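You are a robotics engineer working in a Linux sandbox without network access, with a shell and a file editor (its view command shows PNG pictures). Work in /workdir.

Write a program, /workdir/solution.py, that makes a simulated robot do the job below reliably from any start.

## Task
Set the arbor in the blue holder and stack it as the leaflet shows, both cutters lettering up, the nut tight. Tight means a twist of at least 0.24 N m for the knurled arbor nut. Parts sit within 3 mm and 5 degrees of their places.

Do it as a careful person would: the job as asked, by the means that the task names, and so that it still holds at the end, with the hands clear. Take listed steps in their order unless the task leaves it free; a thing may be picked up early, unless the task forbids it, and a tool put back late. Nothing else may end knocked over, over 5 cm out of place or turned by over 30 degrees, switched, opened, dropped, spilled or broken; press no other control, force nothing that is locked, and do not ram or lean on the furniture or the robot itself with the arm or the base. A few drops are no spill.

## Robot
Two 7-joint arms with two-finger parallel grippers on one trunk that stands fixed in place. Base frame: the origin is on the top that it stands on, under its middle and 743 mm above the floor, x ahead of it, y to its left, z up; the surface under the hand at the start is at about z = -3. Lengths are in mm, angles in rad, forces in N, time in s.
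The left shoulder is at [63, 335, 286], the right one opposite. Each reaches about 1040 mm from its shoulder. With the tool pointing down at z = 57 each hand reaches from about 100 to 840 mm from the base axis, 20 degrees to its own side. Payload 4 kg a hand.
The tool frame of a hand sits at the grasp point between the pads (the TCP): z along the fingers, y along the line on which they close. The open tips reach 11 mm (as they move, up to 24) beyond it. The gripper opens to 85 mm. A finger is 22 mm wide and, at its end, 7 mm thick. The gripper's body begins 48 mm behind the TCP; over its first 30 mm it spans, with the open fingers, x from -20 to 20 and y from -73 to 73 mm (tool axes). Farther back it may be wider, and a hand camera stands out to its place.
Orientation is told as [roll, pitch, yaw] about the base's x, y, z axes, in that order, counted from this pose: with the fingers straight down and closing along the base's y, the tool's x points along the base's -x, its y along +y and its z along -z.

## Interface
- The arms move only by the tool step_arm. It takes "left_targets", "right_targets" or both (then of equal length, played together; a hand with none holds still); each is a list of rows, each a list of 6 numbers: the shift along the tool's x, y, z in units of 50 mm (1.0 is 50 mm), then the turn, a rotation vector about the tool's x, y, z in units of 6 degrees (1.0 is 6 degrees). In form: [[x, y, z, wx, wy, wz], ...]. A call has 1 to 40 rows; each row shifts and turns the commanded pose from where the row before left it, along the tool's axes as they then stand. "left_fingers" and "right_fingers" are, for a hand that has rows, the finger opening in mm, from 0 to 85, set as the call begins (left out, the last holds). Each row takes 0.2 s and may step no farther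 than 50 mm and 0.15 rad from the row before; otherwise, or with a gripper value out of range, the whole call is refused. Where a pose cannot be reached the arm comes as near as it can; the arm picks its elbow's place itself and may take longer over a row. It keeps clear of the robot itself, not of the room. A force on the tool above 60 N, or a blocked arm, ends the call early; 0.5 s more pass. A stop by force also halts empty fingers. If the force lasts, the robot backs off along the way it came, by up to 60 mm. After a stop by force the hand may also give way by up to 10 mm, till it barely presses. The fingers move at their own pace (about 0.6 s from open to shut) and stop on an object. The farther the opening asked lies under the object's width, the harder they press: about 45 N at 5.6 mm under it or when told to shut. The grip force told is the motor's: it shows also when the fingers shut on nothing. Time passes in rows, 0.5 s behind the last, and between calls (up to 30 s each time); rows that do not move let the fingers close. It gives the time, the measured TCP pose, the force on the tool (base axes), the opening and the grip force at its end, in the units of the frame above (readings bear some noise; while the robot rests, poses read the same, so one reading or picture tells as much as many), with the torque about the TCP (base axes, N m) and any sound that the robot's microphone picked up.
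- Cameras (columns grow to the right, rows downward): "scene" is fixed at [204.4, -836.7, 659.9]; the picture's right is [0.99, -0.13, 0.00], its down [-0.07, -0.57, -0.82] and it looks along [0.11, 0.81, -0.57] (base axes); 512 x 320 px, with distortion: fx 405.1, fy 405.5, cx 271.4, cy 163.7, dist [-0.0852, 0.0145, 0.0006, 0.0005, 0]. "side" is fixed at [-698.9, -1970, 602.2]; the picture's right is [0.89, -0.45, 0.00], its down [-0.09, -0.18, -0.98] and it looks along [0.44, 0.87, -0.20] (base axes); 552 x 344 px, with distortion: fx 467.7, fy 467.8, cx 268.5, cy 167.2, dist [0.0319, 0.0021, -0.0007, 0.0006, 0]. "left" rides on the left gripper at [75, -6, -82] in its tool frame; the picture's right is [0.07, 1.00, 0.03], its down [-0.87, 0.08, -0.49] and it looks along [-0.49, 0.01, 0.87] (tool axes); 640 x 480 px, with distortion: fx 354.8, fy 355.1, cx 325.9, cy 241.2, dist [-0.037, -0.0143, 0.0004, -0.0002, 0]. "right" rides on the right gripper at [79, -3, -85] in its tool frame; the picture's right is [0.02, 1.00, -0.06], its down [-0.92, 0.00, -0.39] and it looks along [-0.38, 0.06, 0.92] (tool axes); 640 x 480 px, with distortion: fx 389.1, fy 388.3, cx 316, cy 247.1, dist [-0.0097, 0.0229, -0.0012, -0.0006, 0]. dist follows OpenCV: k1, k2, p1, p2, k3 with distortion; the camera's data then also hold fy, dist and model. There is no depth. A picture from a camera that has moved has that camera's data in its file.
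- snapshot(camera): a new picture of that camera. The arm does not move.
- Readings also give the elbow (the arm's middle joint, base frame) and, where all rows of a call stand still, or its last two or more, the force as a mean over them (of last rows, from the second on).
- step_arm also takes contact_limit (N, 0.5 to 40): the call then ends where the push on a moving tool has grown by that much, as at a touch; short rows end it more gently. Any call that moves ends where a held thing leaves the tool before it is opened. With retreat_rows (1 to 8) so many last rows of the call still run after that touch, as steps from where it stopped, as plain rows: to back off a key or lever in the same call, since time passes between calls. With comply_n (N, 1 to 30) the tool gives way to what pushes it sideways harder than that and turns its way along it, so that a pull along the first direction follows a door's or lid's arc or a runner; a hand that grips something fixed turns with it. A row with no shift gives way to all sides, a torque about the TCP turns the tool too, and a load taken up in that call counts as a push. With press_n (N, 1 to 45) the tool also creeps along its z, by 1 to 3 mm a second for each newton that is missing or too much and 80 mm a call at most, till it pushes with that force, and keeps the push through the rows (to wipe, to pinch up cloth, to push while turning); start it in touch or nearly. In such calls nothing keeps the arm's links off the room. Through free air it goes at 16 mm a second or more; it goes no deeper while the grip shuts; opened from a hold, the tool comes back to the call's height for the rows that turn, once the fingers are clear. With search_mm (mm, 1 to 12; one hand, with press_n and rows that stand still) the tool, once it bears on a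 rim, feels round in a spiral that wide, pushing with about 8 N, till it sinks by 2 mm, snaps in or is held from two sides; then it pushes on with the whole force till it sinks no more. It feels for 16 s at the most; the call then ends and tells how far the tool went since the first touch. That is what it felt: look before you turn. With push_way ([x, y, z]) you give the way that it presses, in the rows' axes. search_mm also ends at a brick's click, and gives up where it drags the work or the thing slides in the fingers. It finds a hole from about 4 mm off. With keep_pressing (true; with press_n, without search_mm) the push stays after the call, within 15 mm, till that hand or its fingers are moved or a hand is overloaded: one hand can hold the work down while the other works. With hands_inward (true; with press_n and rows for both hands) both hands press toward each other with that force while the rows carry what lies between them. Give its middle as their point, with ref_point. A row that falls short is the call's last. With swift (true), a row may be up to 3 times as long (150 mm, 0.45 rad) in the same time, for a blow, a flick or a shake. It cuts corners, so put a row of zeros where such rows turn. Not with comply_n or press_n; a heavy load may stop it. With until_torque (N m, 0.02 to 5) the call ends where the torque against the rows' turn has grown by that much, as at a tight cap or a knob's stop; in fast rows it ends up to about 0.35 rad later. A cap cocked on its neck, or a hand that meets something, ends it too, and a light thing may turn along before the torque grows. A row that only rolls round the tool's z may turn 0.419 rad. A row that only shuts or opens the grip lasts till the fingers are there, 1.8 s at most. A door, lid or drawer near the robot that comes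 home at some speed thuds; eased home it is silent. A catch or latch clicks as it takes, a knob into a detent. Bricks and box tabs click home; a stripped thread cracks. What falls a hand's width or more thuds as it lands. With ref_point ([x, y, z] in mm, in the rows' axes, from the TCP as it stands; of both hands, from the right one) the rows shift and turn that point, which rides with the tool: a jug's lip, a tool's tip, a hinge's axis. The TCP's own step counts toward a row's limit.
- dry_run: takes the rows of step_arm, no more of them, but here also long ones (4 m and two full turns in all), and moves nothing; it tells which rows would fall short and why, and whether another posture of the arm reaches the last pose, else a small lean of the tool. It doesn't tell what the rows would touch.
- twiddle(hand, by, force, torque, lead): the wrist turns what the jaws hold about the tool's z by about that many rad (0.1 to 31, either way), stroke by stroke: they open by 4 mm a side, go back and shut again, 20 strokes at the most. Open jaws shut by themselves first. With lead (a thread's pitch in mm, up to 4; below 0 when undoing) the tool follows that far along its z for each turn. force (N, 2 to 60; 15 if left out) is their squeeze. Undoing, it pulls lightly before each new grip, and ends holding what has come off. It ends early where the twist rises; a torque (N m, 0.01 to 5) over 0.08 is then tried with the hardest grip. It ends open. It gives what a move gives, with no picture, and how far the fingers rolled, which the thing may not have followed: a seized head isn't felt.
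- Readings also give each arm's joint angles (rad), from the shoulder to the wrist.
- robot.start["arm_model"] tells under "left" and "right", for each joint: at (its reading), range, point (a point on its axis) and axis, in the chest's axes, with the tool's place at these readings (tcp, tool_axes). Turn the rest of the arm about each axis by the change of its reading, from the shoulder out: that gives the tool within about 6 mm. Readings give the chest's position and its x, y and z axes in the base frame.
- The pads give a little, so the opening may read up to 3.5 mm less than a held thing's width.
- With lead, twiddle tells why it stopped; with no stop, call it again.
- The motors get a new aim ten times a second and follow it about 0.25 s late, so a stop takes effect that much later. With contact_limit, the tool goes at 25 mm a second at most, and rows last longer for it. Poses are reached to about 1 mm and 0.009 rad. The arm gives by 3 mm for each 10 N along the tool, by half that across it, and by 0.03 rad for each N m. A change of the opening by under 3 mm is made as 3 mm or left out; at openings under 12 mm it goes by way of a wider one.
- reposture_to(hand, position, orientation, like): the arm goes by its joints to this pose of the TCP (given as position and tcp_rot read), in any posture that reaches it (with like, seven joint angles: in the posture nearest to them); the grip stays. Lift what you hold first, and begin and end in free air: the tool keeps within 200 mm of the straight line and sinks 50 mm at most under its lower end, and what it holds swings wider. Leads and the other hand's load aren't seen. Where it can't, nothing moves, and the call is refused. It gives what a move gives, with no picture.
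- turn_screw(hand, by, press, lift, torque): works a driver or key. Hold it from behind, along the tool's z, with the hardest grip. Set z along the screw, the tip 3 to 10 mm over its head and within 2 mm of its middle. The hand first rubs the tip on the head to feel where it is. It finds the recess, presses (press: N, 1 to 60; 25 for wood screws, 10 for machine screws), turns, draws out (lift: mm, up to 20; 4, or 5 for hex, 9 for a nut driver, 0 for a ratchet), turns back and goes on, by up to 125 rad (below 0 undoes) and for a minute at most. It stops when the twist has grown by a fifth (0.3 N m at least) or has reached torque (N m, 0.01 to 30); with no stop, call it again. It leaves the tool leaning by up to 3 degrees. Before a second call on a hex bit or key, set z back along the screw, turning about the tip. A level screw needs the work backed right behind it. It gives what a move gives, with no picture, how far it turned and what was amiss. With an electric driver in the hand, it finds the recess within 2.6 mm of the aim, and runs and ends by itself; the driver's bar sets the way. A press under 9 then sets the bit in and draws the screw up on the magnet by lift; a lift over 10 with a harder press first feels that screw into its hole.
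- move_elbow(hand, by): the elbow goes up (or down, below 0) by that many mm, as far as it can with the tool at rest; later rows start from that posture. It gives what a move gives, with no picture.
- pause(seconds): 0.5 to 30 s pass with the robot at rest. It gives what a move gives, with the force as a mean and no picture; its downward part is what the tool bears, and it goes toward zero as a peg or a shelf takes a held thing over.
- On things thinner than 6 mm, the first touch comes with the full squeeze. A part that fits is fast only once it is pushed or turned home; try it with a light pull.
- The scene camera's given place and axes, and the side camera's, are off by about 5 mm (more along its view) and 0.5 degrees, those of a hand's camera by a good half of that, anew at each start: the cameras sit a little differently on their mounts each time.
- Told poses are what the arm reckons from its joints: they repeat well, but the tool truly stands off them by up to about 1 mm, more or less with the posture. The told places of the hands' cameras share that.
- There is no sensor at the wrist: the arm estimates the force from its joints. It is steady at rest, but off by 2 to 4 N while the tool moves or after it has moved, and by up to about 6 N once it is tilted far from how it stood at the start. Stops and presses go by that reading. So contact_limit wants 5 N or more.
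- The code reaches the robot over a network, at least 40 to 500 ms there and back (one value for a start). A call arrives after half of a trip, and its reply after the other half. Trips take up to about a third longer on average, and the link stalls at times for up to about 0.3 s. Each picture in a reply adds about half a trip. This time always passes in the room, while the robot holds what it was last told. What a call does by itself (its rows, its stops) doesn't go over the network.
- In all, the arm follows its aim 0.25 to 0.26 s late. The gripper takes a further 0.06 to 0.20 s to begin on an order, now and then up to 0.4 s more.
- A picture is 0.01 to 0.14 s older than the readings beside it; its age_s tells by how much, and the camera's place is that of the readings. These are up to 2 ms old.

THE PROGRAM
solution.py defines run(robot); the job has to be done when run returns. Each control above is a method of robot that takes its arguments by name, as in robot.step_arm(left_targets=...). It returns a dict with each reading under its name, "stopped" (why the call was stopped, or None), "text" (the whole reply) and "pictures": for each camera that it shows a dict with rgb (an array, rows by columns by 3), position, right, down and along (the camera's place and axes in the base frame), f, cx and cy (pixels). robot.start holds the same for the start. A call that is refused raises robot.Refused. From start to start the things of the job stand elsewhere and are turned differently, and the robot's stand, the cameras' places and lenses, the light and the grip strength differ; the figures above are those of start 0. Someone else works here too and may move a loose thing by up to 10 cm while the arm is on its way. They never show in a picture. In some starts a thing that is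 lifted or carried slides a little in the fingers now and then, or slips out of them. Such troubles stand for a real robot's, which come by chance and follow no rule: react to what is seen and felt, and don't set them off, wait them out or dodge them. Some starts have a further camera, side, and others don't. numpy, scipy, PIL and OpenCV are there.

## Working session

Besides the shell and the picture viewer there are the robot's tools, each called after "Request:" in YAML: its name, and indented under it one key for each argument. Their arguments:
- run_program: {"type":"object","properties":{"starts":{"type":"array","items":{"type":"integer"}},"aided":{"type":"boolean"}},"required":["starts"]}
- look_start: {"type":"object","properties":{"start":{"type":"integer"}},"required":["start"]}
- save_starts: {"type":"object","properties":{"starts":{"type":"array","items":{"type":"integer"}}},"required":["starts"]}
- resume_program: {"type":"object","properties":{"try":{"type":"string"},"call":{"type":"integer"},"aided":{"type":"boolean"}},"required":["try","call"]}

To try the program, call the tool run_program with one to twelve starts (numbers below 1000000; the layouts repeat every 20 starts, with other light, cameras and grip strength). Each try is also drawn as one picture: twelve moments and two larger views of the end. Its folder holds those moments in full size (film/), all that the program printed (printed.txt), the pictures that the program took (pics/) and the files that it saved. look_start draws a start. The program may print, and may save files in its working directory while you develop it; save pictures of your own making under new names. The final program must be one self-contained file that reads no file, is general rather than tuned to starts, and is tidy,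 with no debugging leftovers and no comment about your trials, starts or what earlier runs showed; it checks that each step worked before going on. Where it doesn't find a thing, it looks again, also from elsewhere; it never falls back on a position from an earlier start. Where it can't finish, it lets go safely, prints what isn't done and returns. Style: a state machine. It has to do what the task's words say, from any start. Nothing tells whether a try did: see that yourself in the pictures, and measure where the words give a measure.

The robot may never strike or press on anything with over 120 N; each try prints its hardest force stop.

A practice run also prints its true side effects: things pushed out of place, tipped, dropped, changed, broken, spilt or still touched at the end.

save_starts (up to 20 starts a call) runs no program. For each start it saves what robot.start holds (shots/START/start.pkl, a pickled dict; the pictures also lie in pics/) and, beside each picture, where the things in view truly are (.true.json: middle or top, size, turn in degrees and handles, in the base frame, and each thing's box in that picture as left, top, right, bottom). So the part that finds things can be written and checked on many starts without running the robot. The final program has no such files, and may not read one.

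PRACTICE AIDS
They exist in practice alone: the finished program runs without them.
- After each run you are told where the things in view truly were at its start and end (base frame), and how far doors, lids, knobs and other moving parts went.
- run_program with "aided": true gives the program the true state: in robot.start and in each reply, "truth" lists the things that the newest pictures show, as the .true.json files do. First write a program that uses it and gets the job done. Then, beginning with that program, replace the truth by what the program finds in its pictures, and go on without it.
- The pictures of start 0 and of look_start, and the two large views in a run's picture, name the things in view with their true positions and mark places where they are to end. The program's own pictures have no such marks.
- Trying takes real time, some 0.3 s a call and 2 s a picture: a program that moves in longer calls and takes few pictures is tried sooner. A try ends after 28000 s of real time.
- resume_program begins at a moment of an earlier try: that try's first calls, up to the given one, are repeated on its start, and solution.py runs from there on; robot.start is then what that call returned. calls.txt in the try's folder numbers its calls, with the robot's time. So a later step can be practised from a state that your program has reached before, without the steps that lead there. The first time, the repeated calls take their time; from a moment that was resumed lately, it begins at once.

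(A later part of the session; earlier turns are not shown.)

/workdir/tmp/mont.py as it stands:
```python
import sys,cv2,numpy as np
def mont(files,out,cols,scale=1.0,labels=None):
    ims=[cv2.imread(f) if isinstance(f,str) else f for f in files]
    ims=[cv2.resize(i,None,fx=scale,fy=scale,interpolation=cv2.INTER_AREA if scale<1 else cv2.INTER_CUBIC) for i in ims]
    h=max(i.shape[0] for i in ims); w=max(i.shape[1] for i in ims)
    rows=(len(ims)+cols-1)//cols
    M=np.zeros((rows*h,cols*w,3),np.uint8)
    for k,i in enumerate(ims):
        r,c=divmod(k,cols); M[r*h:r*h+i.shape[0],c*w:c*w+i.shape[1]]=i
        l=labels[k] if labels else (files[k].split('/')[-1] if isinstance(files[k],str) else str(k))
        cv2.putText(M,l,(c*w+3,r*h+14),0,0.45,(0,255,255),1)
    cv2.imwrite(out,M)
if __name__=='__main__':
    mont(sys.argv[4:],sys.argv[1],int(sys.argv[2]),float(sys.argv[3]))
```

View /workdir/tmp/m1.png

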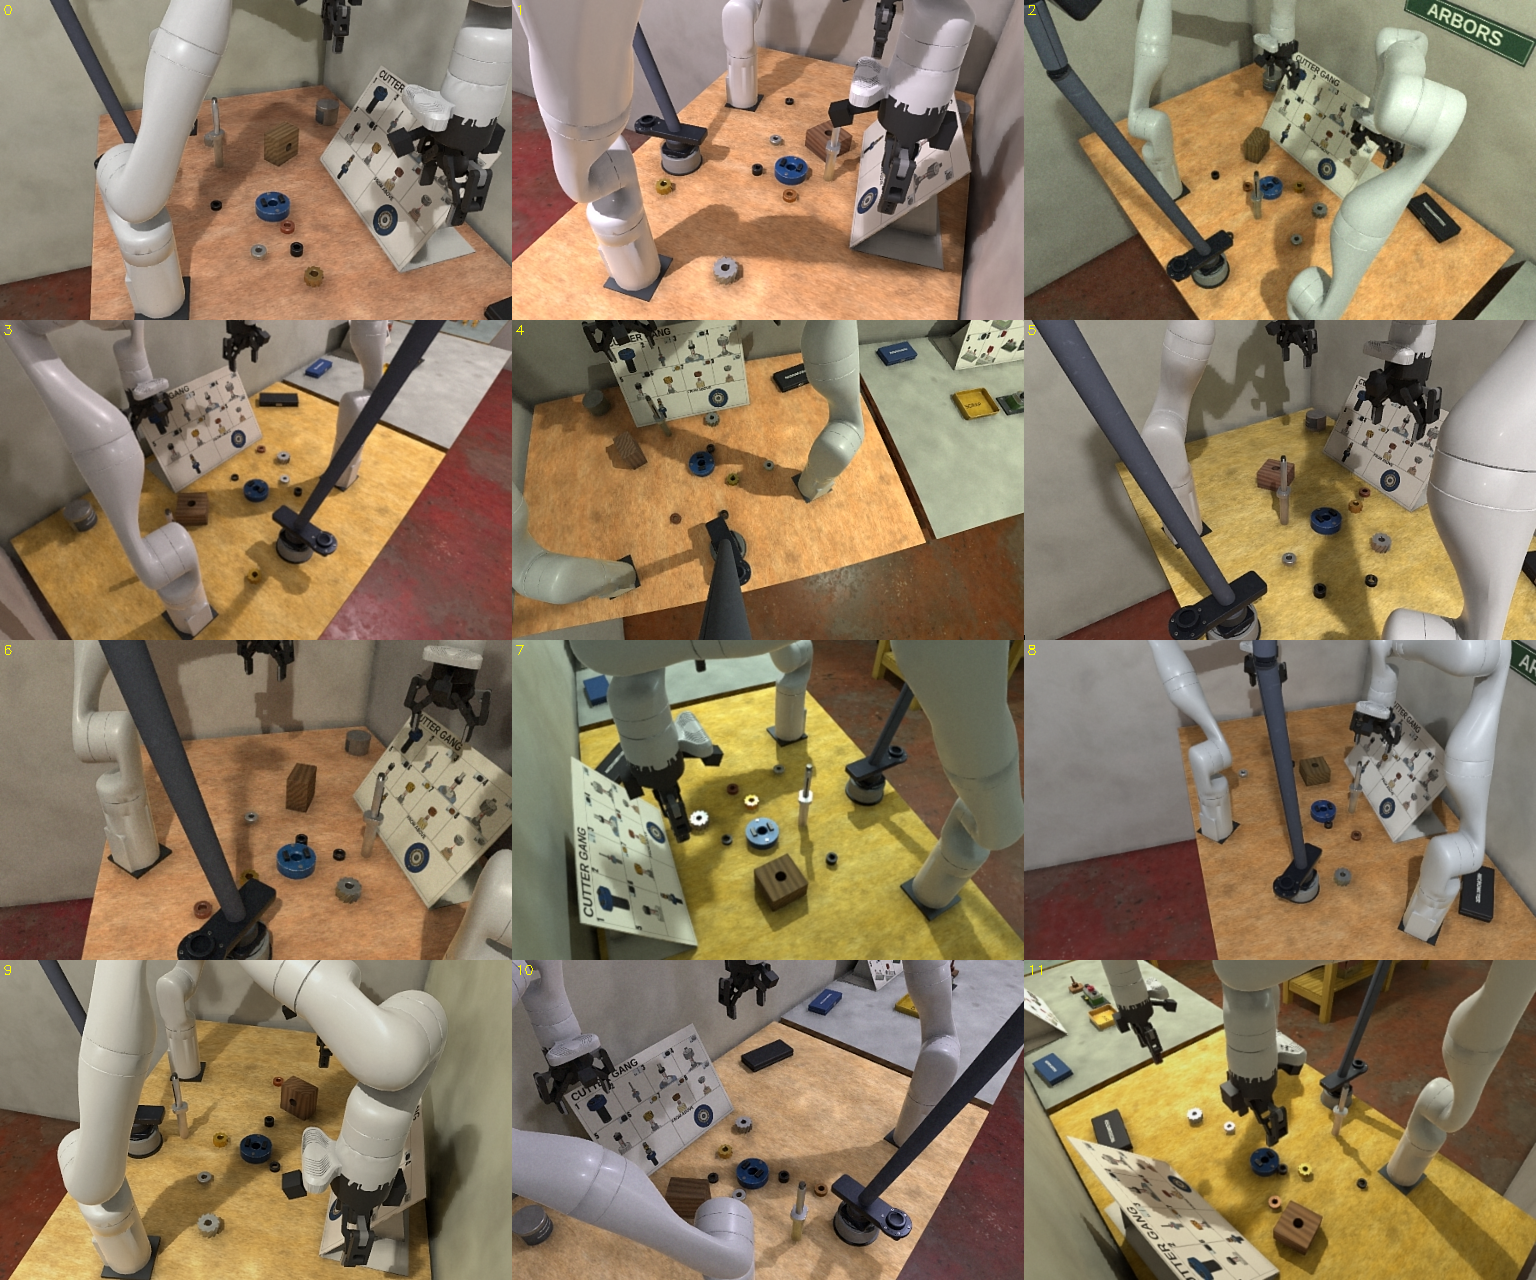

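```bash
cd /workdir; mkdir -p dev; cat > dev/base.py <<'E'
import numpy as np, cv2, math, pickle
from scipy.spatial.transform import Rotation as Rot
R0 = np.diag([-1.0, 1.0, -1.0])
def rot_of(rpy): return Rot.from_euler('xyz', rpy).as_matrix() @ R0
def rpy_of(R): return Rot.from_matrix(R @ R0).as_euler('xyz')
def down(yaw, pitch=0.0): return rot_of([0, pitch, yaw])
class Bot:
    def __init__(s, robot):
        s.r = robot; s.last = robot.start
        s.cmd = {h: s.pose(h) for h in ('left', 'right')}
        s.cam = {}
        for h in ('left', 'right'):
            pic = robot.start['pictures'].get(h)
            if pic is None:
                pic = robot.snapshot(camera=h)['pictures'][h]
            p, R = s.pose(h)
            s.cam[h] = (R.T @ (np.array(pic['position']) - p), R.T @ np.array([pic['right'], pic['down'], pic['along']]).T)
    def pose(s, h): return np.array(s.last[h + '_position'], float), rot_of(s.last[h + '_tcp_rot'])
    def rows(s, h, p, R, step=45.0, turn=0.14):
        p0, Ra = s.cmd[h]
        rv = Rot.from_matrix(Ra.T @ R).as_rotvec()
        n = max(1, int(math.ceil(max(np.linalg.norm(p - p0) / step, np.linalg.norm(rv) / turn))))
        rows = []
        for i in range(n):
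            Ri = Ra @ Rot.from_rotvec(rv * i / n).as_matrix()
            rows.append(list(Ri.T @ (p - p0) / n / 50) + list(rv / n / math.radians(6)))
        return [[float(v) for v in r] for r in rows]
    def move(s, h, p, R=None, fingers=None, step=45.0, turn=0.14, still=0, **kw):
        p = np.array(p, float)
        if R is None: R = s.cmd[h][1]
        rows = s.rows(h, p, R, step, turn) + [[0.0]*6]*still
        for i in range(0, len(rows), 40):
            a = {h + '_targets': rows[i:i + 40]}
            if fingers is not None: a[h + '_fingers'] = fingers
            s.last = s.r.step_arm(**a, **kw)
            if s.last['stopped']: break
        s.cmd[h] = (p, R)
        q, Q = s.pose(h)
        if s.last['stopped'] or np.linalg.norm(q - p) > 3 or kw.get('press_n'):
            print('MOVE', h, p, q, s.last['stopped']); s.cmd[h] = (q, Q)
        return s.last
    def snap(s, c):
        s.last = s.r.snapshot(camera=c); return s.last['pictures'][c]
    def look(s, h, target, dist, yaw=0.0, lean=0.0):
        t, C = s.cam[h]
        al = C[:, 2]
        R = down(yaw, math.atan2(-al[0], al[2]) - lean)
        p = np.array(target, float) - R @ al * dist - R @ t
        return p, R
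E
cat dev/base.py > solution.py; cat >> solution.py <<'E'
def run(robot):
    b = Bot(robot)
    print(robot.start.keys())
    T = {t['name']: t for t in robot.start['truth']} if isinstance(robot.start['truth'], list) else robot.start['truth']
    print(T)
    h = 'left'
    r = b.move('right', [300, -450, 380])
    print(r['text'], r['pictures'].keys())
    L = np.array(T['leaflet']['centre'])
    b.move(h, [330, 100, 400])
    for dy in (130, 0, -130):
        p, R = b.look(h, L + [0, dy, 60], 300, 0, 0.7)
        print(p); b.move(h, p, R); b.snap(h)
    b.move(h, [250, 100, 400], down(0))
    for n in ['long collar', 'knurled arbor nut', 'short collar', 'running bush']:
        c = np.array(T[n]['centre'])
        p, R = b.look(h, c, 165, 0, 0.0)
        b.move(h, [p[0], p[1], 300], R); b.move(h, p, R); b.snap(h); b.move(h, [p[0], p[1], 300], R)
    p, R = b.look(h, [290, 50, 30], 380, 0, 0.0); b.move(h, p, R); b.snap(h)
    p, R = b.look(h, T['stub arbor']['centre'], 290, 0, 0.0); b.move(h, p, R); b.snap(h)
    p, R = b.look(h, T['stub arbor']['centre'], 290, 0, 0.6); b.move(h, p, R); b.snap(h)
    p, R = b.look(h, T['stub arbor']['centre'], 260, -0.8, 1.1); b.move(h, p, R); b.snap(h)
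    b.move(h, [300, 400, 380], down(0))
    h = 'right'
    for n in ['large slab cutter','small slab cutter']:
        c = np.array(T[n]['centre'])
        p, R = b.look(h, c, 165, 0 if n[0]=='l' else 2.2, 0.0)
        b.move(h, [p[0], p[1], 300], R); b.move(h, p, R); b.snap(h); print(b.last['text']); b.move(h, [p[0], p[1], 300], R)
E
```

```text
(no output)
```

Request:
run_program:
  starts: [1]
  aided: true

```text
start 1: the program ran to its end; ended at 62 s after 42 calls; force stops 0; side effects: none; picture: runs/004_start1/film.png
truly, at the start (base frame, mm): stub arbor middle [382.0, 52.0, 102.0], turned 88.0 degrees; short collar middle [206.0, 367.0, 3.0], turned 107.0 degrees; large slab cutter middle [232.0, -283.0, 10.0], turned 48.0 degrees; long collar middle [204.0, 21.0, 7.0], turned 159.0 degrees; small slab cutter middle [4.0, -106.0, 7.0], turned 129.0 degrees; running bush middle [304.0, -41.0, 4.0], turned 45.0 degrees; knurled arbor nut middle [217.0, 152.0, 6.0], turned -172.0 degrees; leaflet middle [555.0, 64.0, 132.0], turned -89.0 degrees; arbor block middle [360.0, 173.0, 24.0], turned -39.0 degrees; micrometer case middle [542.0, -418.0, 13.0], turned -64.0 degrees
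truly, at the end (base frame, mm): stub arbor middle [382.0, 52.0, 102.0], turned 88.0 degrees; short collar middle [206.0, 367.0, 3.0], turned 107.0 degrees; large slab cutter middle [232.0, -283.0, 10.0], turned 48.0 degrees; long collar middle [204.0, 21.0, 7.0], turned 159.0 degrees; small slab cutter middle [4.0, -106.0, 7.0], turned 129.0 degrees; running bush middle [304.0, -41.0, 4.0], turned 45.0 degrees; knurled arbor nut middle [217.0, 152.0, 6.0], turned -172.0 degrees; arbor block middle [360.0, 173.0, 24.0], turned -39.0 degrees
 0, 'foot_top_z': [-3.0, 22.0]}, 'long collar': {'name': 'long collar', 'centre': [204.0, 21.0, 7.0], 'size': [28.0, 28.0, 19.0], 'yaw': 159.0, 'tilt': 0, 'foot_top_z': [-3.0, 16.0]}, 'small slab cutter': {'name': 'small slab cutter', 'centre': [4.0, -106.0, 7.0], 'size': [40.0, 40.0, 20.0], 'yaw': 129.0, 'tilt': 0, 'foot_top_z': [-3.0, 17.0]}, 'running bush': {'name': 'running bush', 'centre': [304.0, -41.0, 4.0], 'size': [34.0, 34.0, 14.0], 'yaw': 45.0, 'tilt': 0, 'foot_top_z': [-3.0, 11.0]}, 'knurled arbor nut': {'name': 'knurled arbor nut', 'centre': [217.0, 152.0, 6.0], 'size': [34.0, 34.0, 17.0], 'yaw': -172.0, 'tilt': 0, 'foot_top_z': [-3.0, 14.0]}, 'leaflet': {'name': 'leaflet', 'centre': [555.0, 64.0, 132.0], 'size': [426.0, 195.0, 269.0], 'yaw': -89.0, 'tilt': 0, 'foot_top_z': [-3.0, 266.0]}, 'arbor block': {'name': 'arbor block', 'centre': [360.0, 173.0, 24.0], 'size': [90.0, 90.0, 54.0], 'yaw': -39.0, 'tilt': 0, 'foot_top_z': [-3.0, 51.0]}, 'micrometer case': {'name': 'micrometer case', 'centre': [542.0, -418.0, 13.0], 'size': [164.0, 87.0, 32.0], 'yaw': -64.0, 'tilt': 0, 'foot_top_z': [-3.0, 29.0]}}
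t: 2.2
left_position: [437.3, 142.5, 328.7]
left_tcp_rot: [0.0, 0.0, 0.0]
left_contact_force: [0.5, -0.5, 0.6]
left_torque: [0.06, 0.05, 0.03]
left_finger_gap: 85.3
left_finger_force: 0.1
left_joint angles: [-0.023, 0.342, -0.684, 1.456, 0.215, 1.422, 2.475]
left_elbow: [197.0, 340.1, 684.0]
right_position: [300.0, -450.6, 379.7]
right_tcp_rot: [0.001, -0.003, 0.0]
right_contact_force: [0.3, 0.1, -0.6]
right_torque: [0.28, 0.03, -0.25]
right_finger_gap: 85.3
right_finger_force: 0.2
right_joint angles: [-1.752, 0.581, -2.059, 1.703, 0.51, 1.712, 2.838]
right_elbow: [5.1, -550.0, 641.1]
right joints allow a turn about the tool's z of: [6.283, -0.698]
chest position: [0.0, 0.1, 285.8]
chest axes: [[1.0, -0.0001, 0.0], [0.0001, 1.0, 0.0], [0.0, 0.0, 1.0]] dict_keys([])
[467.72732143 199.69       373.00167423]
[467.72732143  69.69       373.00167423]
[467.72732143 -60.31       373.00167423]
MOVE left [353.85465359 -37.9155      63.68442935] [353.7 -40.2  75.9] None
MOVE left [353.85465359 -37.9155     300.        ] [357.7 -27.5 287.5] None
MOVE left [305.24860009 138.08512507 216.58739563] [307.9 120.3 231.5] None
taken
MOVE right [-20.11469986 -67.8383934  300.        ] [  1.1 -83.8 299.6] None
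MOVE right [-20.11469986 -67.8383934   64.94734376] [  1.  -83.7 297.2] None
taken
MOVE right [-20.11469986 -67.8383934  300.        ] [  1.  -83.6 297.2] None
```

```bash
cd /workdir; ls runs/004_start1 runs/004_start1/pics; cat runs/004_start1/calls.txt | head -20; f=(runs/004_start1/pics/*.png); python3 tmp/mont.py tmp/m1.png 2 1.2 $(ls runs/004_start1/pics/*.png | grep -v 000_ | head -4);  python3 tmp/mont.py tmp/m2.png 3 1 $(ls runs/004_start1/pics/*.png | grep -v 000_ | tail -n +5)
```

```text
runs/004_start1:
calls.txt
film
film.png
pics
printed.txt
solution.py

runs/004_start1/pics:
000_left.json
000_left.png
000_right.json
000_right.png
000_scene.json
000_scene.png
000_side.json
000_side.png
005_left.json
005_left.png
007_left.json
007_left.png
009_left.json
009_left.png
014_left.json
014_left.png
019_left.json
019_left.png
024_left.json
024_left.png
030_left.json
030_left.png
034_left.json
034_left.png
036_left.json
036_left.png
038_left.json
038_left.png
041_left.json
041_left.png
046_right.json
046_right.png
051_right.json
051_right.png
1 2.2 s step_arm
2 3.9 s step_arm
3 5.3 s step_arm
4 5.5 s snapshot
5 7.6 s step_arm
6 7.8 s snapshot
7 9.2 s step_arm
8 9.3 s snapshot
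9 11.5 s step_arm
10 12.8 s step_arm
11 15.4 s step_arm
12 15.6 s snapshot
13 18.3 s step_arm
14 19.5 s step_arm
15 21.5 s step_arm
16 21.7 s snapshot
17 23.7 s step_arm
18 26.6 s step_arm
19 28.6 s step_arm
20 28.8 s snapshot
```

View /workdir/tmp/m1.png

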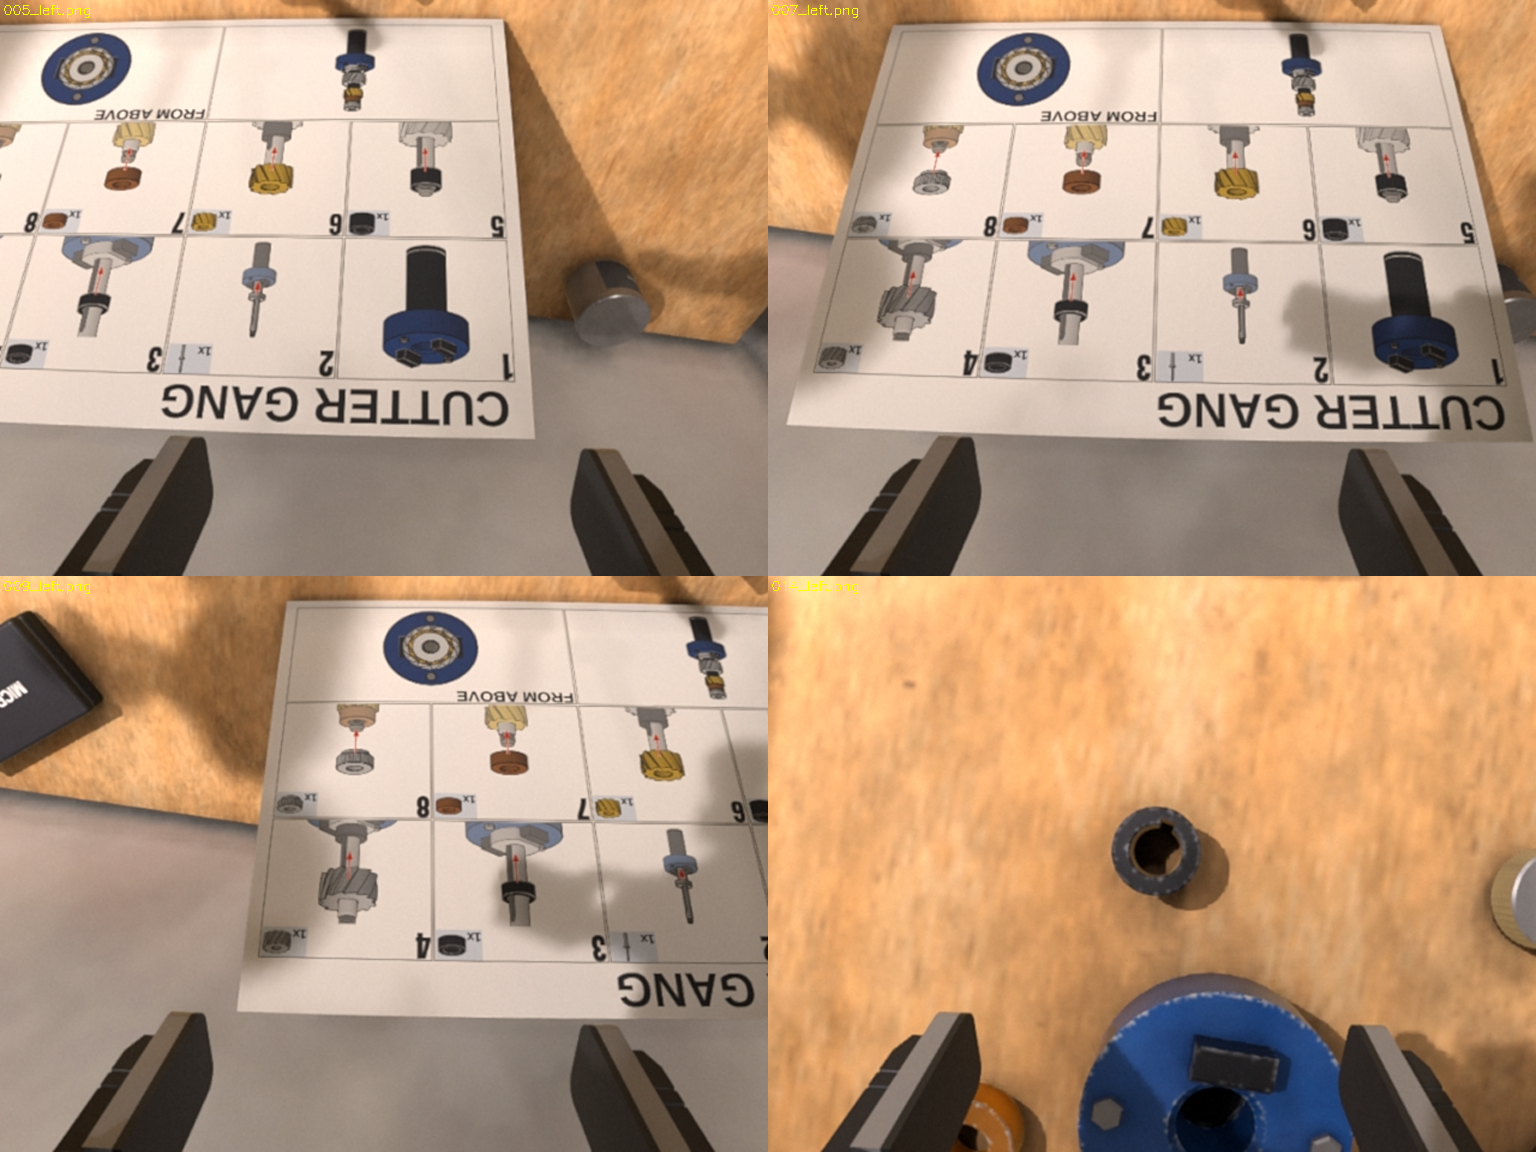

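View /workdir/tmp/m2.png

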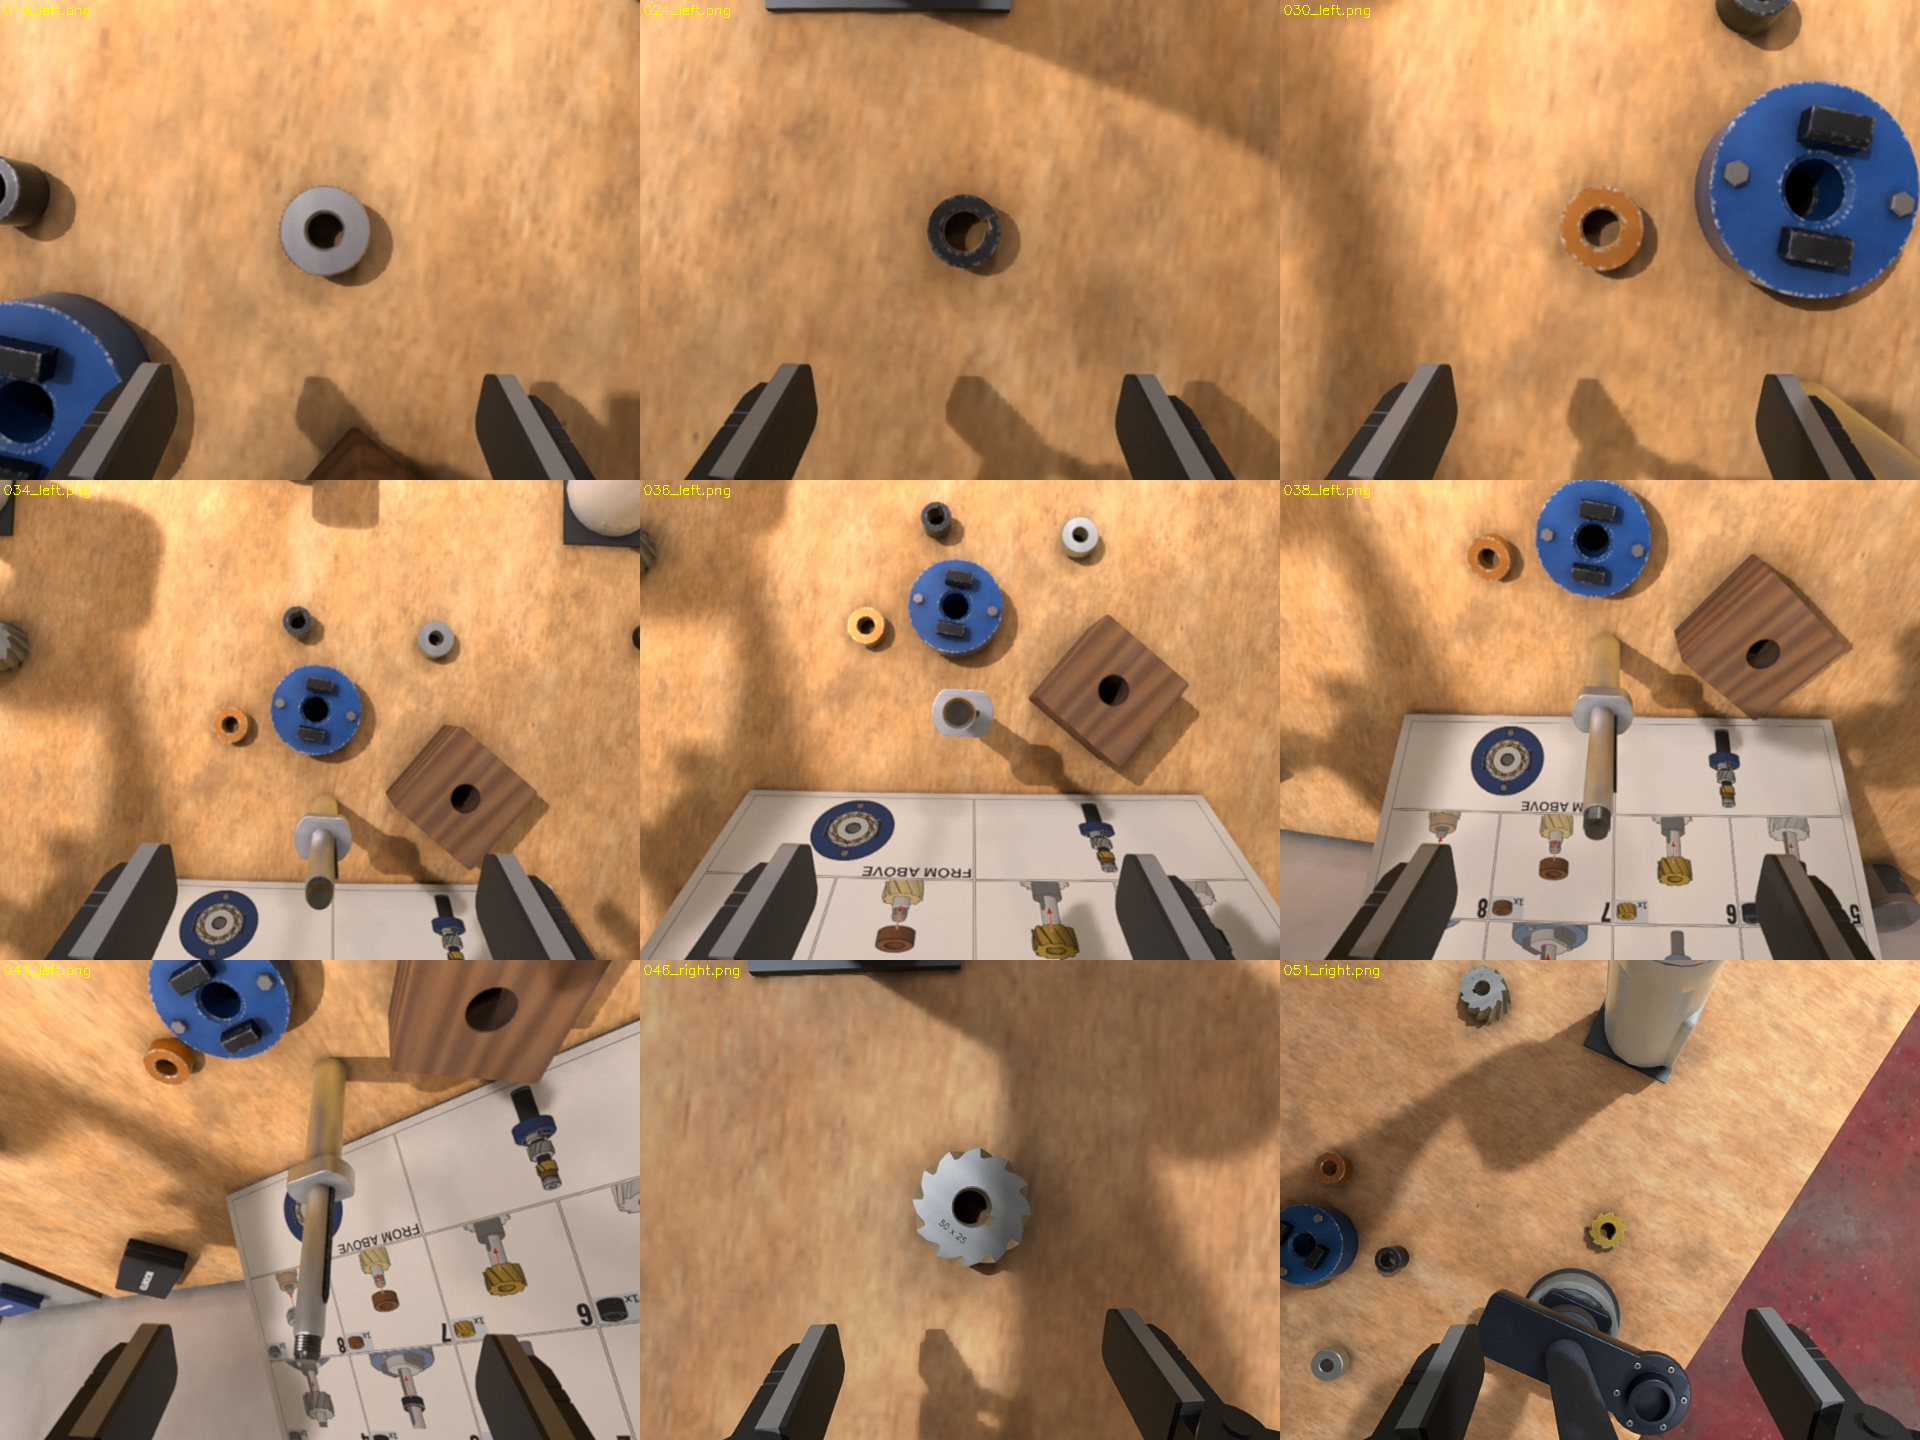

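```bash
cd /workdir; cat > tmp/z.py <<'E'
import sys; sys.path.insert(0,'tmp')
from mont import mont
import cv2
d='runs/004_start1/pics/'
def crop(f,x,y,r=64):
    i=cv2.imread(d+f+'.png')[y-r:y+r,x-r:x+r]; return cv2.resize(i,(512,512),interpolation=cv2.INTER_CUBIC)
mont([crop('014_left',324,229),crop('019_left',324,229),crop('024_left',324,229),crop('030_left',324,229),crop('046_right',332,246,70),crop('036_left',322,232,48),crop('041_left',320,300,120),crop('051_right',328,270,32),crop('030_left',520,190,120)],'tmp/m1.png',3)
i=cv2.imread(d+'007_left.png')[:380][::-1,::-1]
cv2.imwrite('tmp/m2.png',cv2.resize(i,None,fx=2.5,fy=2.5,interpolation=cv2.INTER_CUBIC))
E
python3 tmp/z.py
```

```text
(no output)
```

View /workdir/tmp/m1.png

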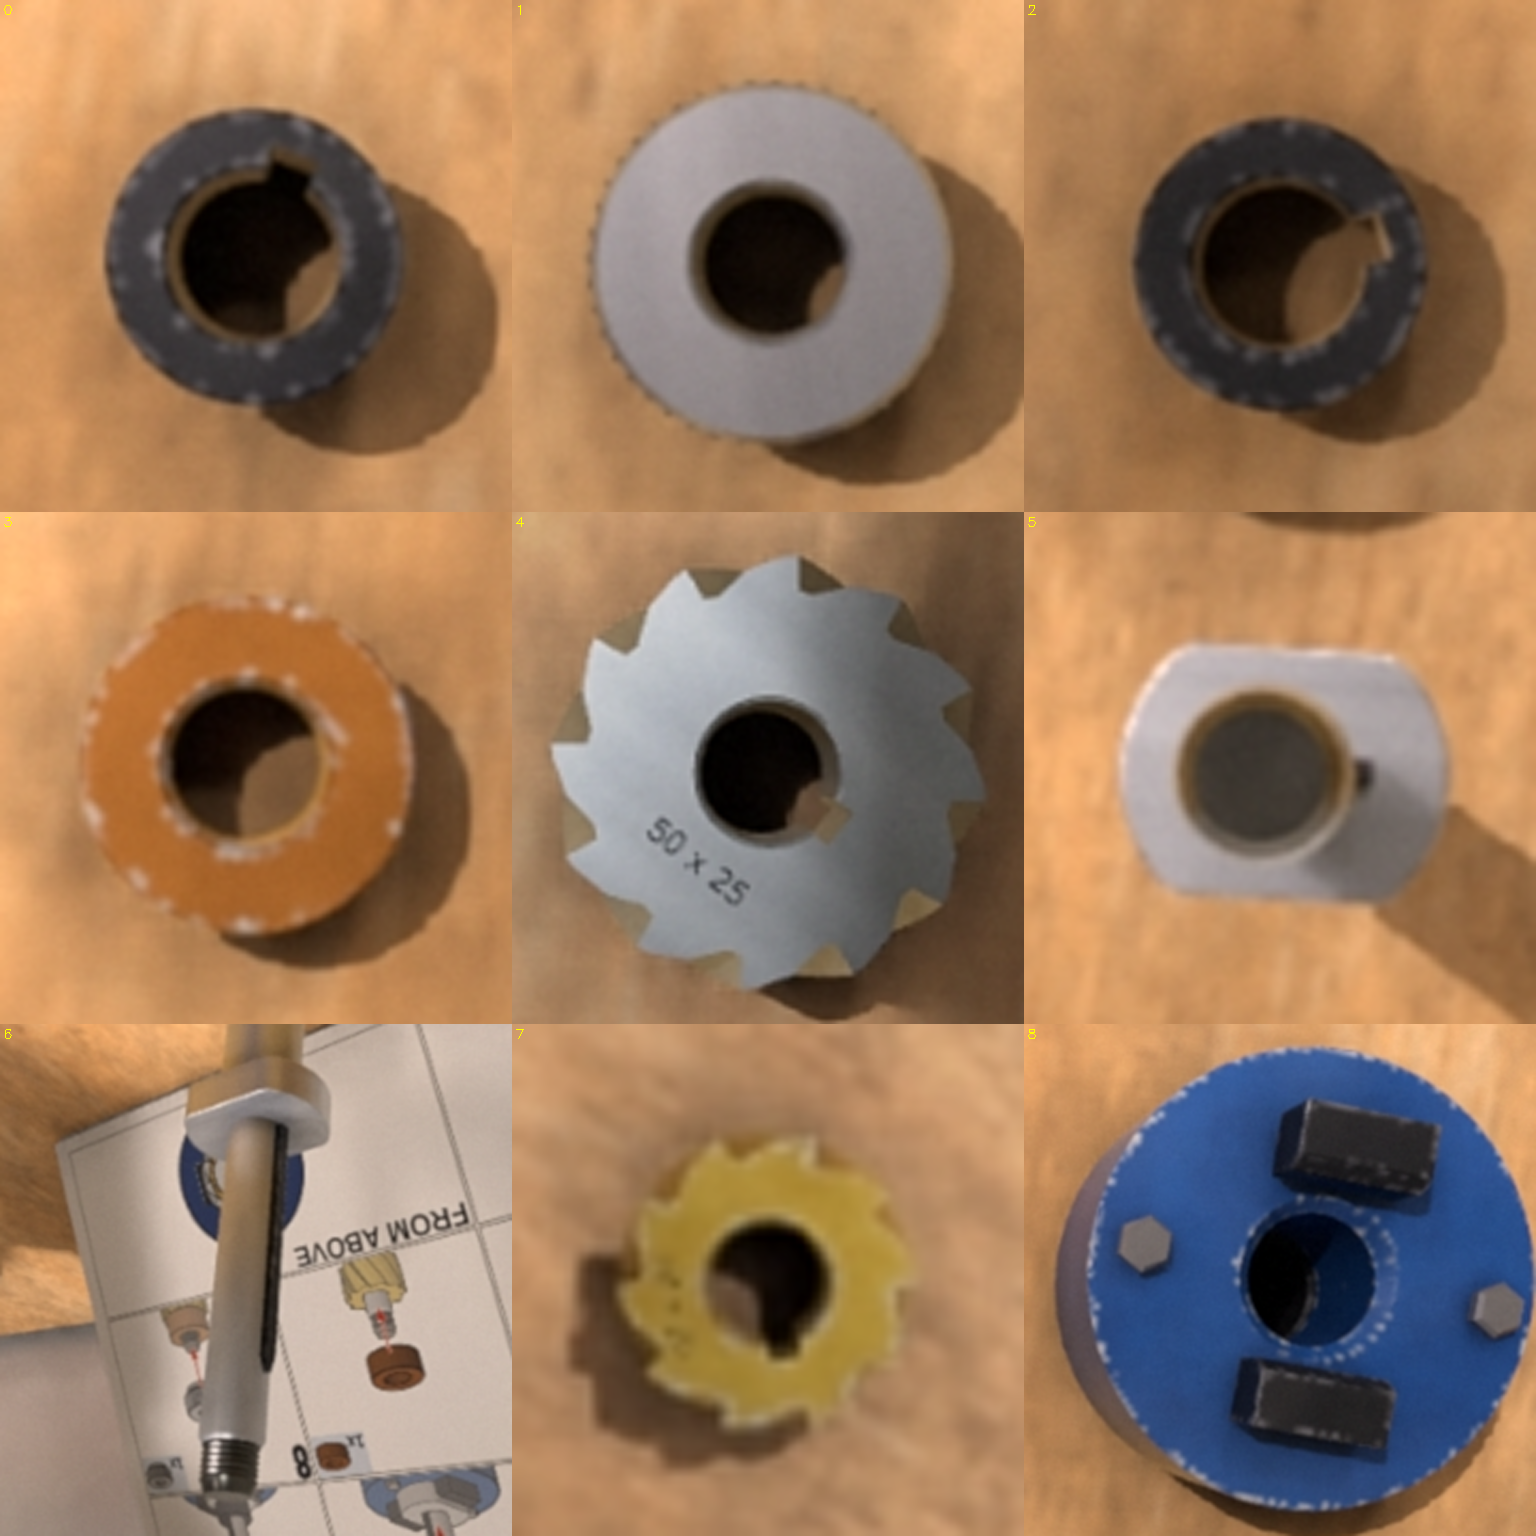

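View /workdir/tmp/m2.png

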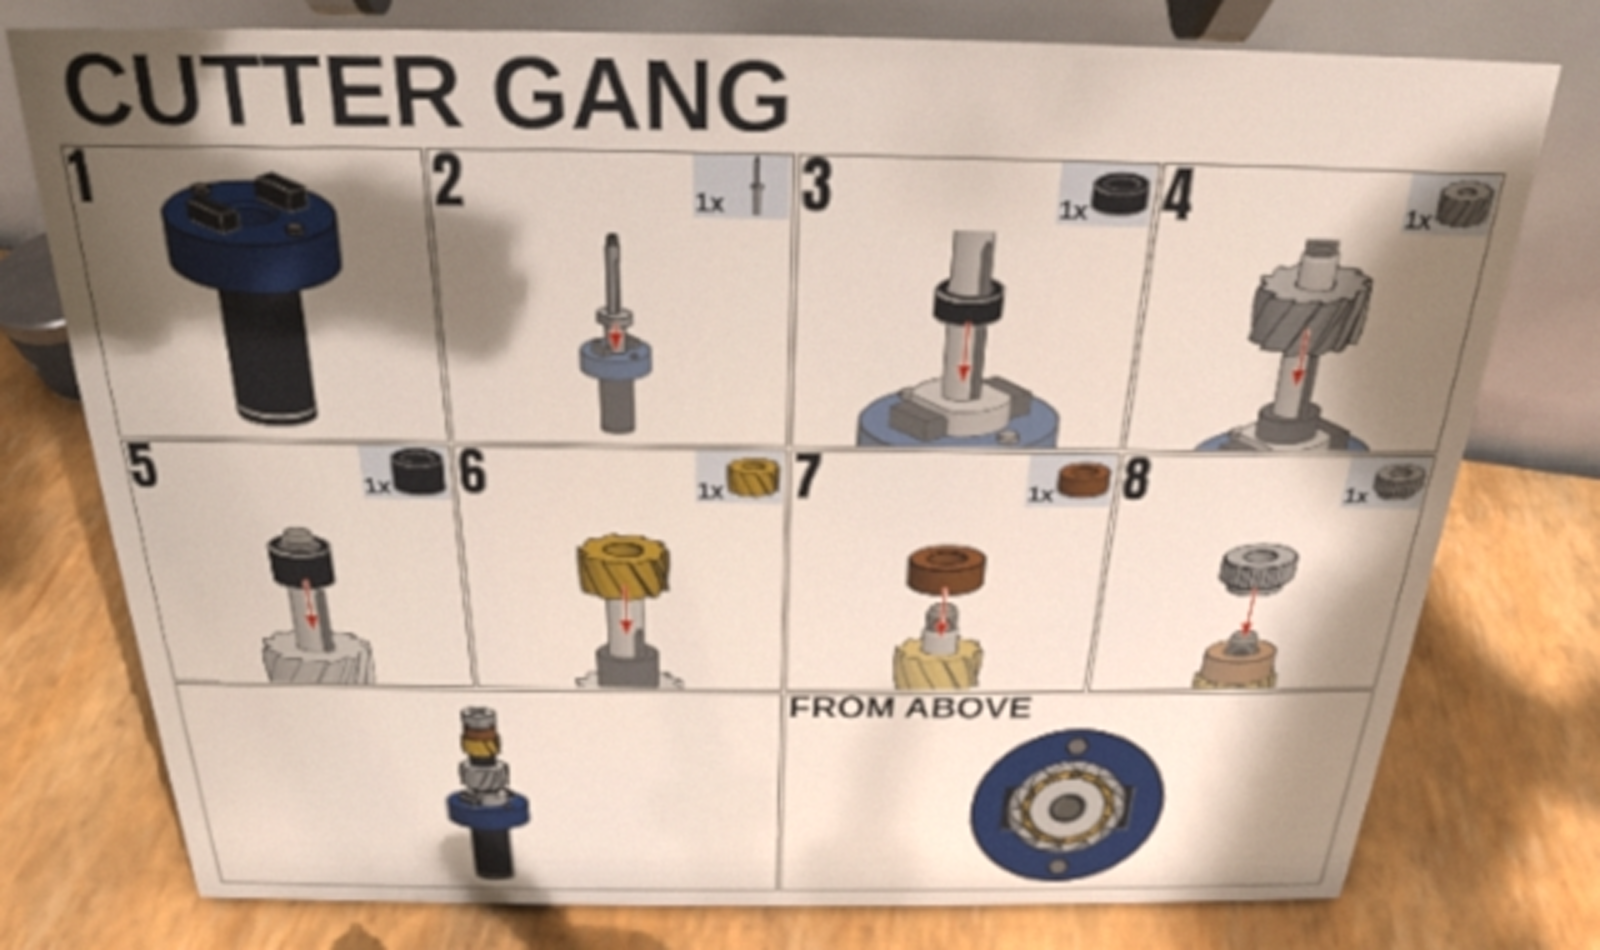

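```bash
cd /workdir; pip list 2>/dev/null; which gcc g++; cat > tmp/top.py <<'E'
import sys; sys.path.insert(0,'tmp')
from mont import mont
import cv2,pickle,numpy as np
def proj(pic,P):
    C=np.array([pic['right'],pic['down'],pic['along']]); q=(P-np.array(pic['position']))@C.T
    z=np.maximum(q[...,2],1); x=q[...,0]/z;y=q[...,1]/z;r2=np.minimum(x*x+y*y,2);k1,k2,p1,p2,k3=pic['dist']
    s=1+k1*r2+k2*r2*r2
    return (pic['f']*(x*s)+pic['cx']).astype('f4'),(pic['fy']*y*s+pic['cy']).astype('f4')
out=[]
for s in range(20):
    st=pickle.load(open(f'shots/{s}/start.pkl','rb'))
    xs=np.arange(1000,-300,-4.);ys=np.arange(900,-700,-4.)
    X,Y=np.meshgrid(xs,ys,indexing='ij');P=np.stack([X,Y,0*X-5],-1)
    im=None
    for c in('scene','left','right'):
        pic=st['pictures'][c];u,v=proj(pic,P)
        r=cv2.remap(np.array(pic['rgb'])[...,::-1],u,v,1)
        if im is None: im=r
        else:
            m=(u>0)&(u<639)&(v>0)&(v<300); im[m]=r[m]
    for x in range(0,1000,200): cv2.line(im,(0,(1000-x)//4),(400,(1000-x)//4),(0,255,0) if x==0 else (90,90,90),1)
    for y in range(-600,900,200): cv2.line(im,((900-y)//4,0),((900-y)//4,400),(0,255,0) if y==0 else (90,90,90),1)
    out.append(im)
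    for h in('left','right'):
        pic=st['pictures'][h];print(s,h,np.round(np.array(pic['position'])-st[h+'_position'],1),pic['along'],pic['right'],pic['f'],pic['rgb'].shape,st[h+'_joint angles'][6])
mont(out,'tmp/m1.png',5)
print(pic.keys())
E
python3 tmp/top.py
```

```text
0 left [-76.5  -6.7  81.9] [ 0.4927  0.0077 -0.8702] [-0.07    0.997  -0.0307] 354.8 (480, 640, 3) 2.471
0 right [-79.   -3.2  85.4] [ 0.3853  0.0634 -0.9207] [-0.0222  0.998   0.0594] 389.1 (480, 640, 3) -2.478
1 left [-84.3   0.1  80.4] [ 0.3586 -0.0193 -0.9333] [-0.0213  0.9993 -0.0288] 422.8 (480, 640, 3) 2.475
1 right [-80.2  -2.5  83.9] [ 0.3561  0.0331 -0.9339] [0.0322 0.9984 0.0476] 363.6 (480, 640, 3) 2.489
2 left [-81.7   1.6  80.7] [ 0.4737 -0.0073 -0.8807] [0.0174 0.9998 0.0011] 382.8 (480, 640, 3) 2.557
2 right [-80.4  -2.2  80.5] [ 0.4236  0.0651 -0.9035] [-0.1024  0.9945  0.0237] 423.9 (480, 640, 3) 2.492
3 left [-83.    0.5  81.8] [ 0.3551 -0.0029 -0.9348] [0.0764 0.9968 0.0258] 371.9 (480, 640, 3) 2.436
3 right [-81.4  -1.3  83.2] [ 0.4707 -0.0635 -0.88  ] [ 0.1206  0.9927 -0.0071] 398.8 (480, 640, 3) 2.566
4 left [-78.8   4.7  80.2] [ 0.4019  0.0214 -0.9154] [0.0257 0.9991 0.0347] 326.9 (480, 640, 3) 2.416
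4 right [-82.6   1.2  81.3] [ 3.887e-01 -6.000e-04 -9.214e-01] [0.0881 0.9955 0.0365] 387.6 (480, 640, 3) -2.475
5 left [-80.4  -5.6  82.3] [ 0.399   0.0064 -0.917 ] [0.0811 0.9959 0.0424] 335.7 (480, 640, 3) -2.677
5 right [-84.3   4.3  83.7] [ 0.3566  0.0347 -0.9337] [-0.1001  0.995  -0.0013] 388.5 (480, 640, 3) 2.365
6 left [-81.6   1.9  81.5] [ 0.4661  0.0538 -0.8831] [-0.1108  0.9939  0.0021] 409.8 (480, 640, 3) 2.564
6 right [-83.8   3.9  84.3] [ 0.5055 -0.0197 -0.8626] [0.0835 0.9962 0.0263] 353.7 (480, 640, 3) 2.464
7 left [-80.7  -5.3  85.6] [ 0.4171  0.032  -0.9083] [-0.038   0.9992  0.0177] 428.9 (480, 640, 3) 2.484
7 right [-78.6   5.2  86.4] [ 0.4377 -0.0105 -0.8991] [-0.0704  0.9965 -0.0459] 342.2 (480, 640, 3) 2.32
8 left [-81.6  -1.5  80.7] [ 0.3609 -0.0403 -0.9317] [ 0.0472  0.9986 -0.0249] 345.5 (480, 640, 3) 2.464
8 right [-80.8   0.5  83.6] [ 0.3763  0.0189 -0.9263] [-0.0364  0.9993  0.0056] 354.6 (480, 640, 3) 2.368
9 left [-80.8   4.9  86.4] [ 0.3791  0.0467 -0.9242] [0.0684 0.9946 0.0783] 377.9 (480, 640, 3) 2.398
9 right [-80.6   4.1  86. ] [ 0.396  -0.0498 -0.9169] [ 0.0224  0.9987 -0.0444] 387.1 (480, 640, 3) -2.499
10 left [-79.7  -3.9  79.9] [ 0.4214 -0.0361 -0.9061] [-0.0458  0.9971 -0.061 ] 341.0 (480, 640, 3) 2.426
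10 right [-77.2  -0.7  85.6] [ 0.3776  0.0416 -0.925 ] [0.0044 0.9989 0.0467] 381.5 (480, 640, 3) 2.475
11 left [-80.7   2.   85.3] [ 0.474   0.0355 -0.8798] [-0.0455  0.9988  0.0158] 325.8 (480, 640, 3) 2.571
11 right [-79.    0.5  85.9] [ 0.4679 -0.0239 -0.8835] [-0.0612  0.9964 -0.0594] 398.9 (480, 640, 3) 2.62
12 left [-79.2  -4.9  80.6] [ 0.4921 -0.0304 -0.8701] [-0.0313  0.9981 -0.0525] 386.6 (480, 640, 3) -2.527
12 right [-74.7   4.1  80.7] [ 0.4892 -0.0174 -0.8721] [0.0577 0.9983 0.0124] 384.4 (480, 640, 3) 2.396
13 left [-77.6  -3.8  83.1] [ 0.4972  0.0563 -0.8659] [-0.0022  0.998   0.0635] 420.1 (480, 640, 3) -2.409
13 right [-75.9  -1.2  80.3] [ 0.4243 -0.0476 -0.9043] [ 0.0226  0.9989 -0.042 ] 361.4 (480, 640, 3) 2.299
14 left [-80.   -0.8  81.9] [ 0.45    0.0099 -0.893 ] [0.0091 0.9998 0.0157] 361.1 (480, 640, 3) 2.438
14 right [-76.7  -4.7  85.1] [ 0.408   0.0339 -0.9123] [-0.0518  0.9985  0.014 ] 366.5 (480, 640, 3) 2.45
15 left [-79.3  -1.8  79.7] [ 0.429  -0.0575 -0.9015] [ 0.0924  0.9955 -0.0195] 354.7 (480, 640, 3) 2.583
15 right [-77.3  -4.4  80.3] [ 0.4222  0.0066 -0.9065] [-0.0726  0.997  -0.0265] 389.3 (480, 640, 3) 2.456
16 left [-83.3  -3.4  84.1] [ 0.3783 -0.0573 -0.9239] [ 0.0651  0.9973 -0.0351] 350.3 (480, 640, 3) 2.501
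16 right [-77.2   0.4  85.2] [ 0.4527  0.0563 -0.8899] [-0.0454  0.9982  0.04  ] 349.3 (480, 640, 3) 2.548
17 left [-77.5  -3.5  80.5] [ 0.4816  0.0263 -0.876 ] [-0.0208  0.9997  0.0186] 408.1 (480, 640, 3) -2.447
17 right [-80.    3.7  83. ] [ 0.4202  0.03   -0.9069] [0.0141 0.9992 0.0396] 345.0 (480, 640, 3) 2.353
18 left [-79.7   4.9  83.6] [ 0.4145 -0.0533 -0.9085] [ 0.0797  0.9966 -0.022 ] 370.9 (480, 640, 3) 2.473
18 right [-83.5  -3.6  81. ] [ 0.4802 -0.0679 -0.8746] [ 0.022   0.9976 -0.0654] 375.5 (480, 640, 3) -2.409
19 left [-75.7  -1.7  79.4] [ 0.4035 -0.0457 -0.9138] [-0.0282  0.9976 -0.0623] 378.1 (480, 640, 3) 2.443
19 right [-75.8   4.5  85.1] [ 0.4848 -0.0534 -0.8729] [ 0.0879  0.9961 -0.0122] 330.6 (480, 640, 3) 2.365
dict_keys(['position', 'right', 'down', 'along', 'f', 'cx', 'cy', 'fy', 'dist', 'model', 'age_s', 'rgb'])which: no gcc in (/usr/local/sbin:/usr/local/bin:/usr/sbin:/usr/bin:/sbin:/bin)
which: no g++ in (/usr/local/sbin:/usr/local/bin:/usr/sbin:/usr/bin:/sbin:/bin)
```

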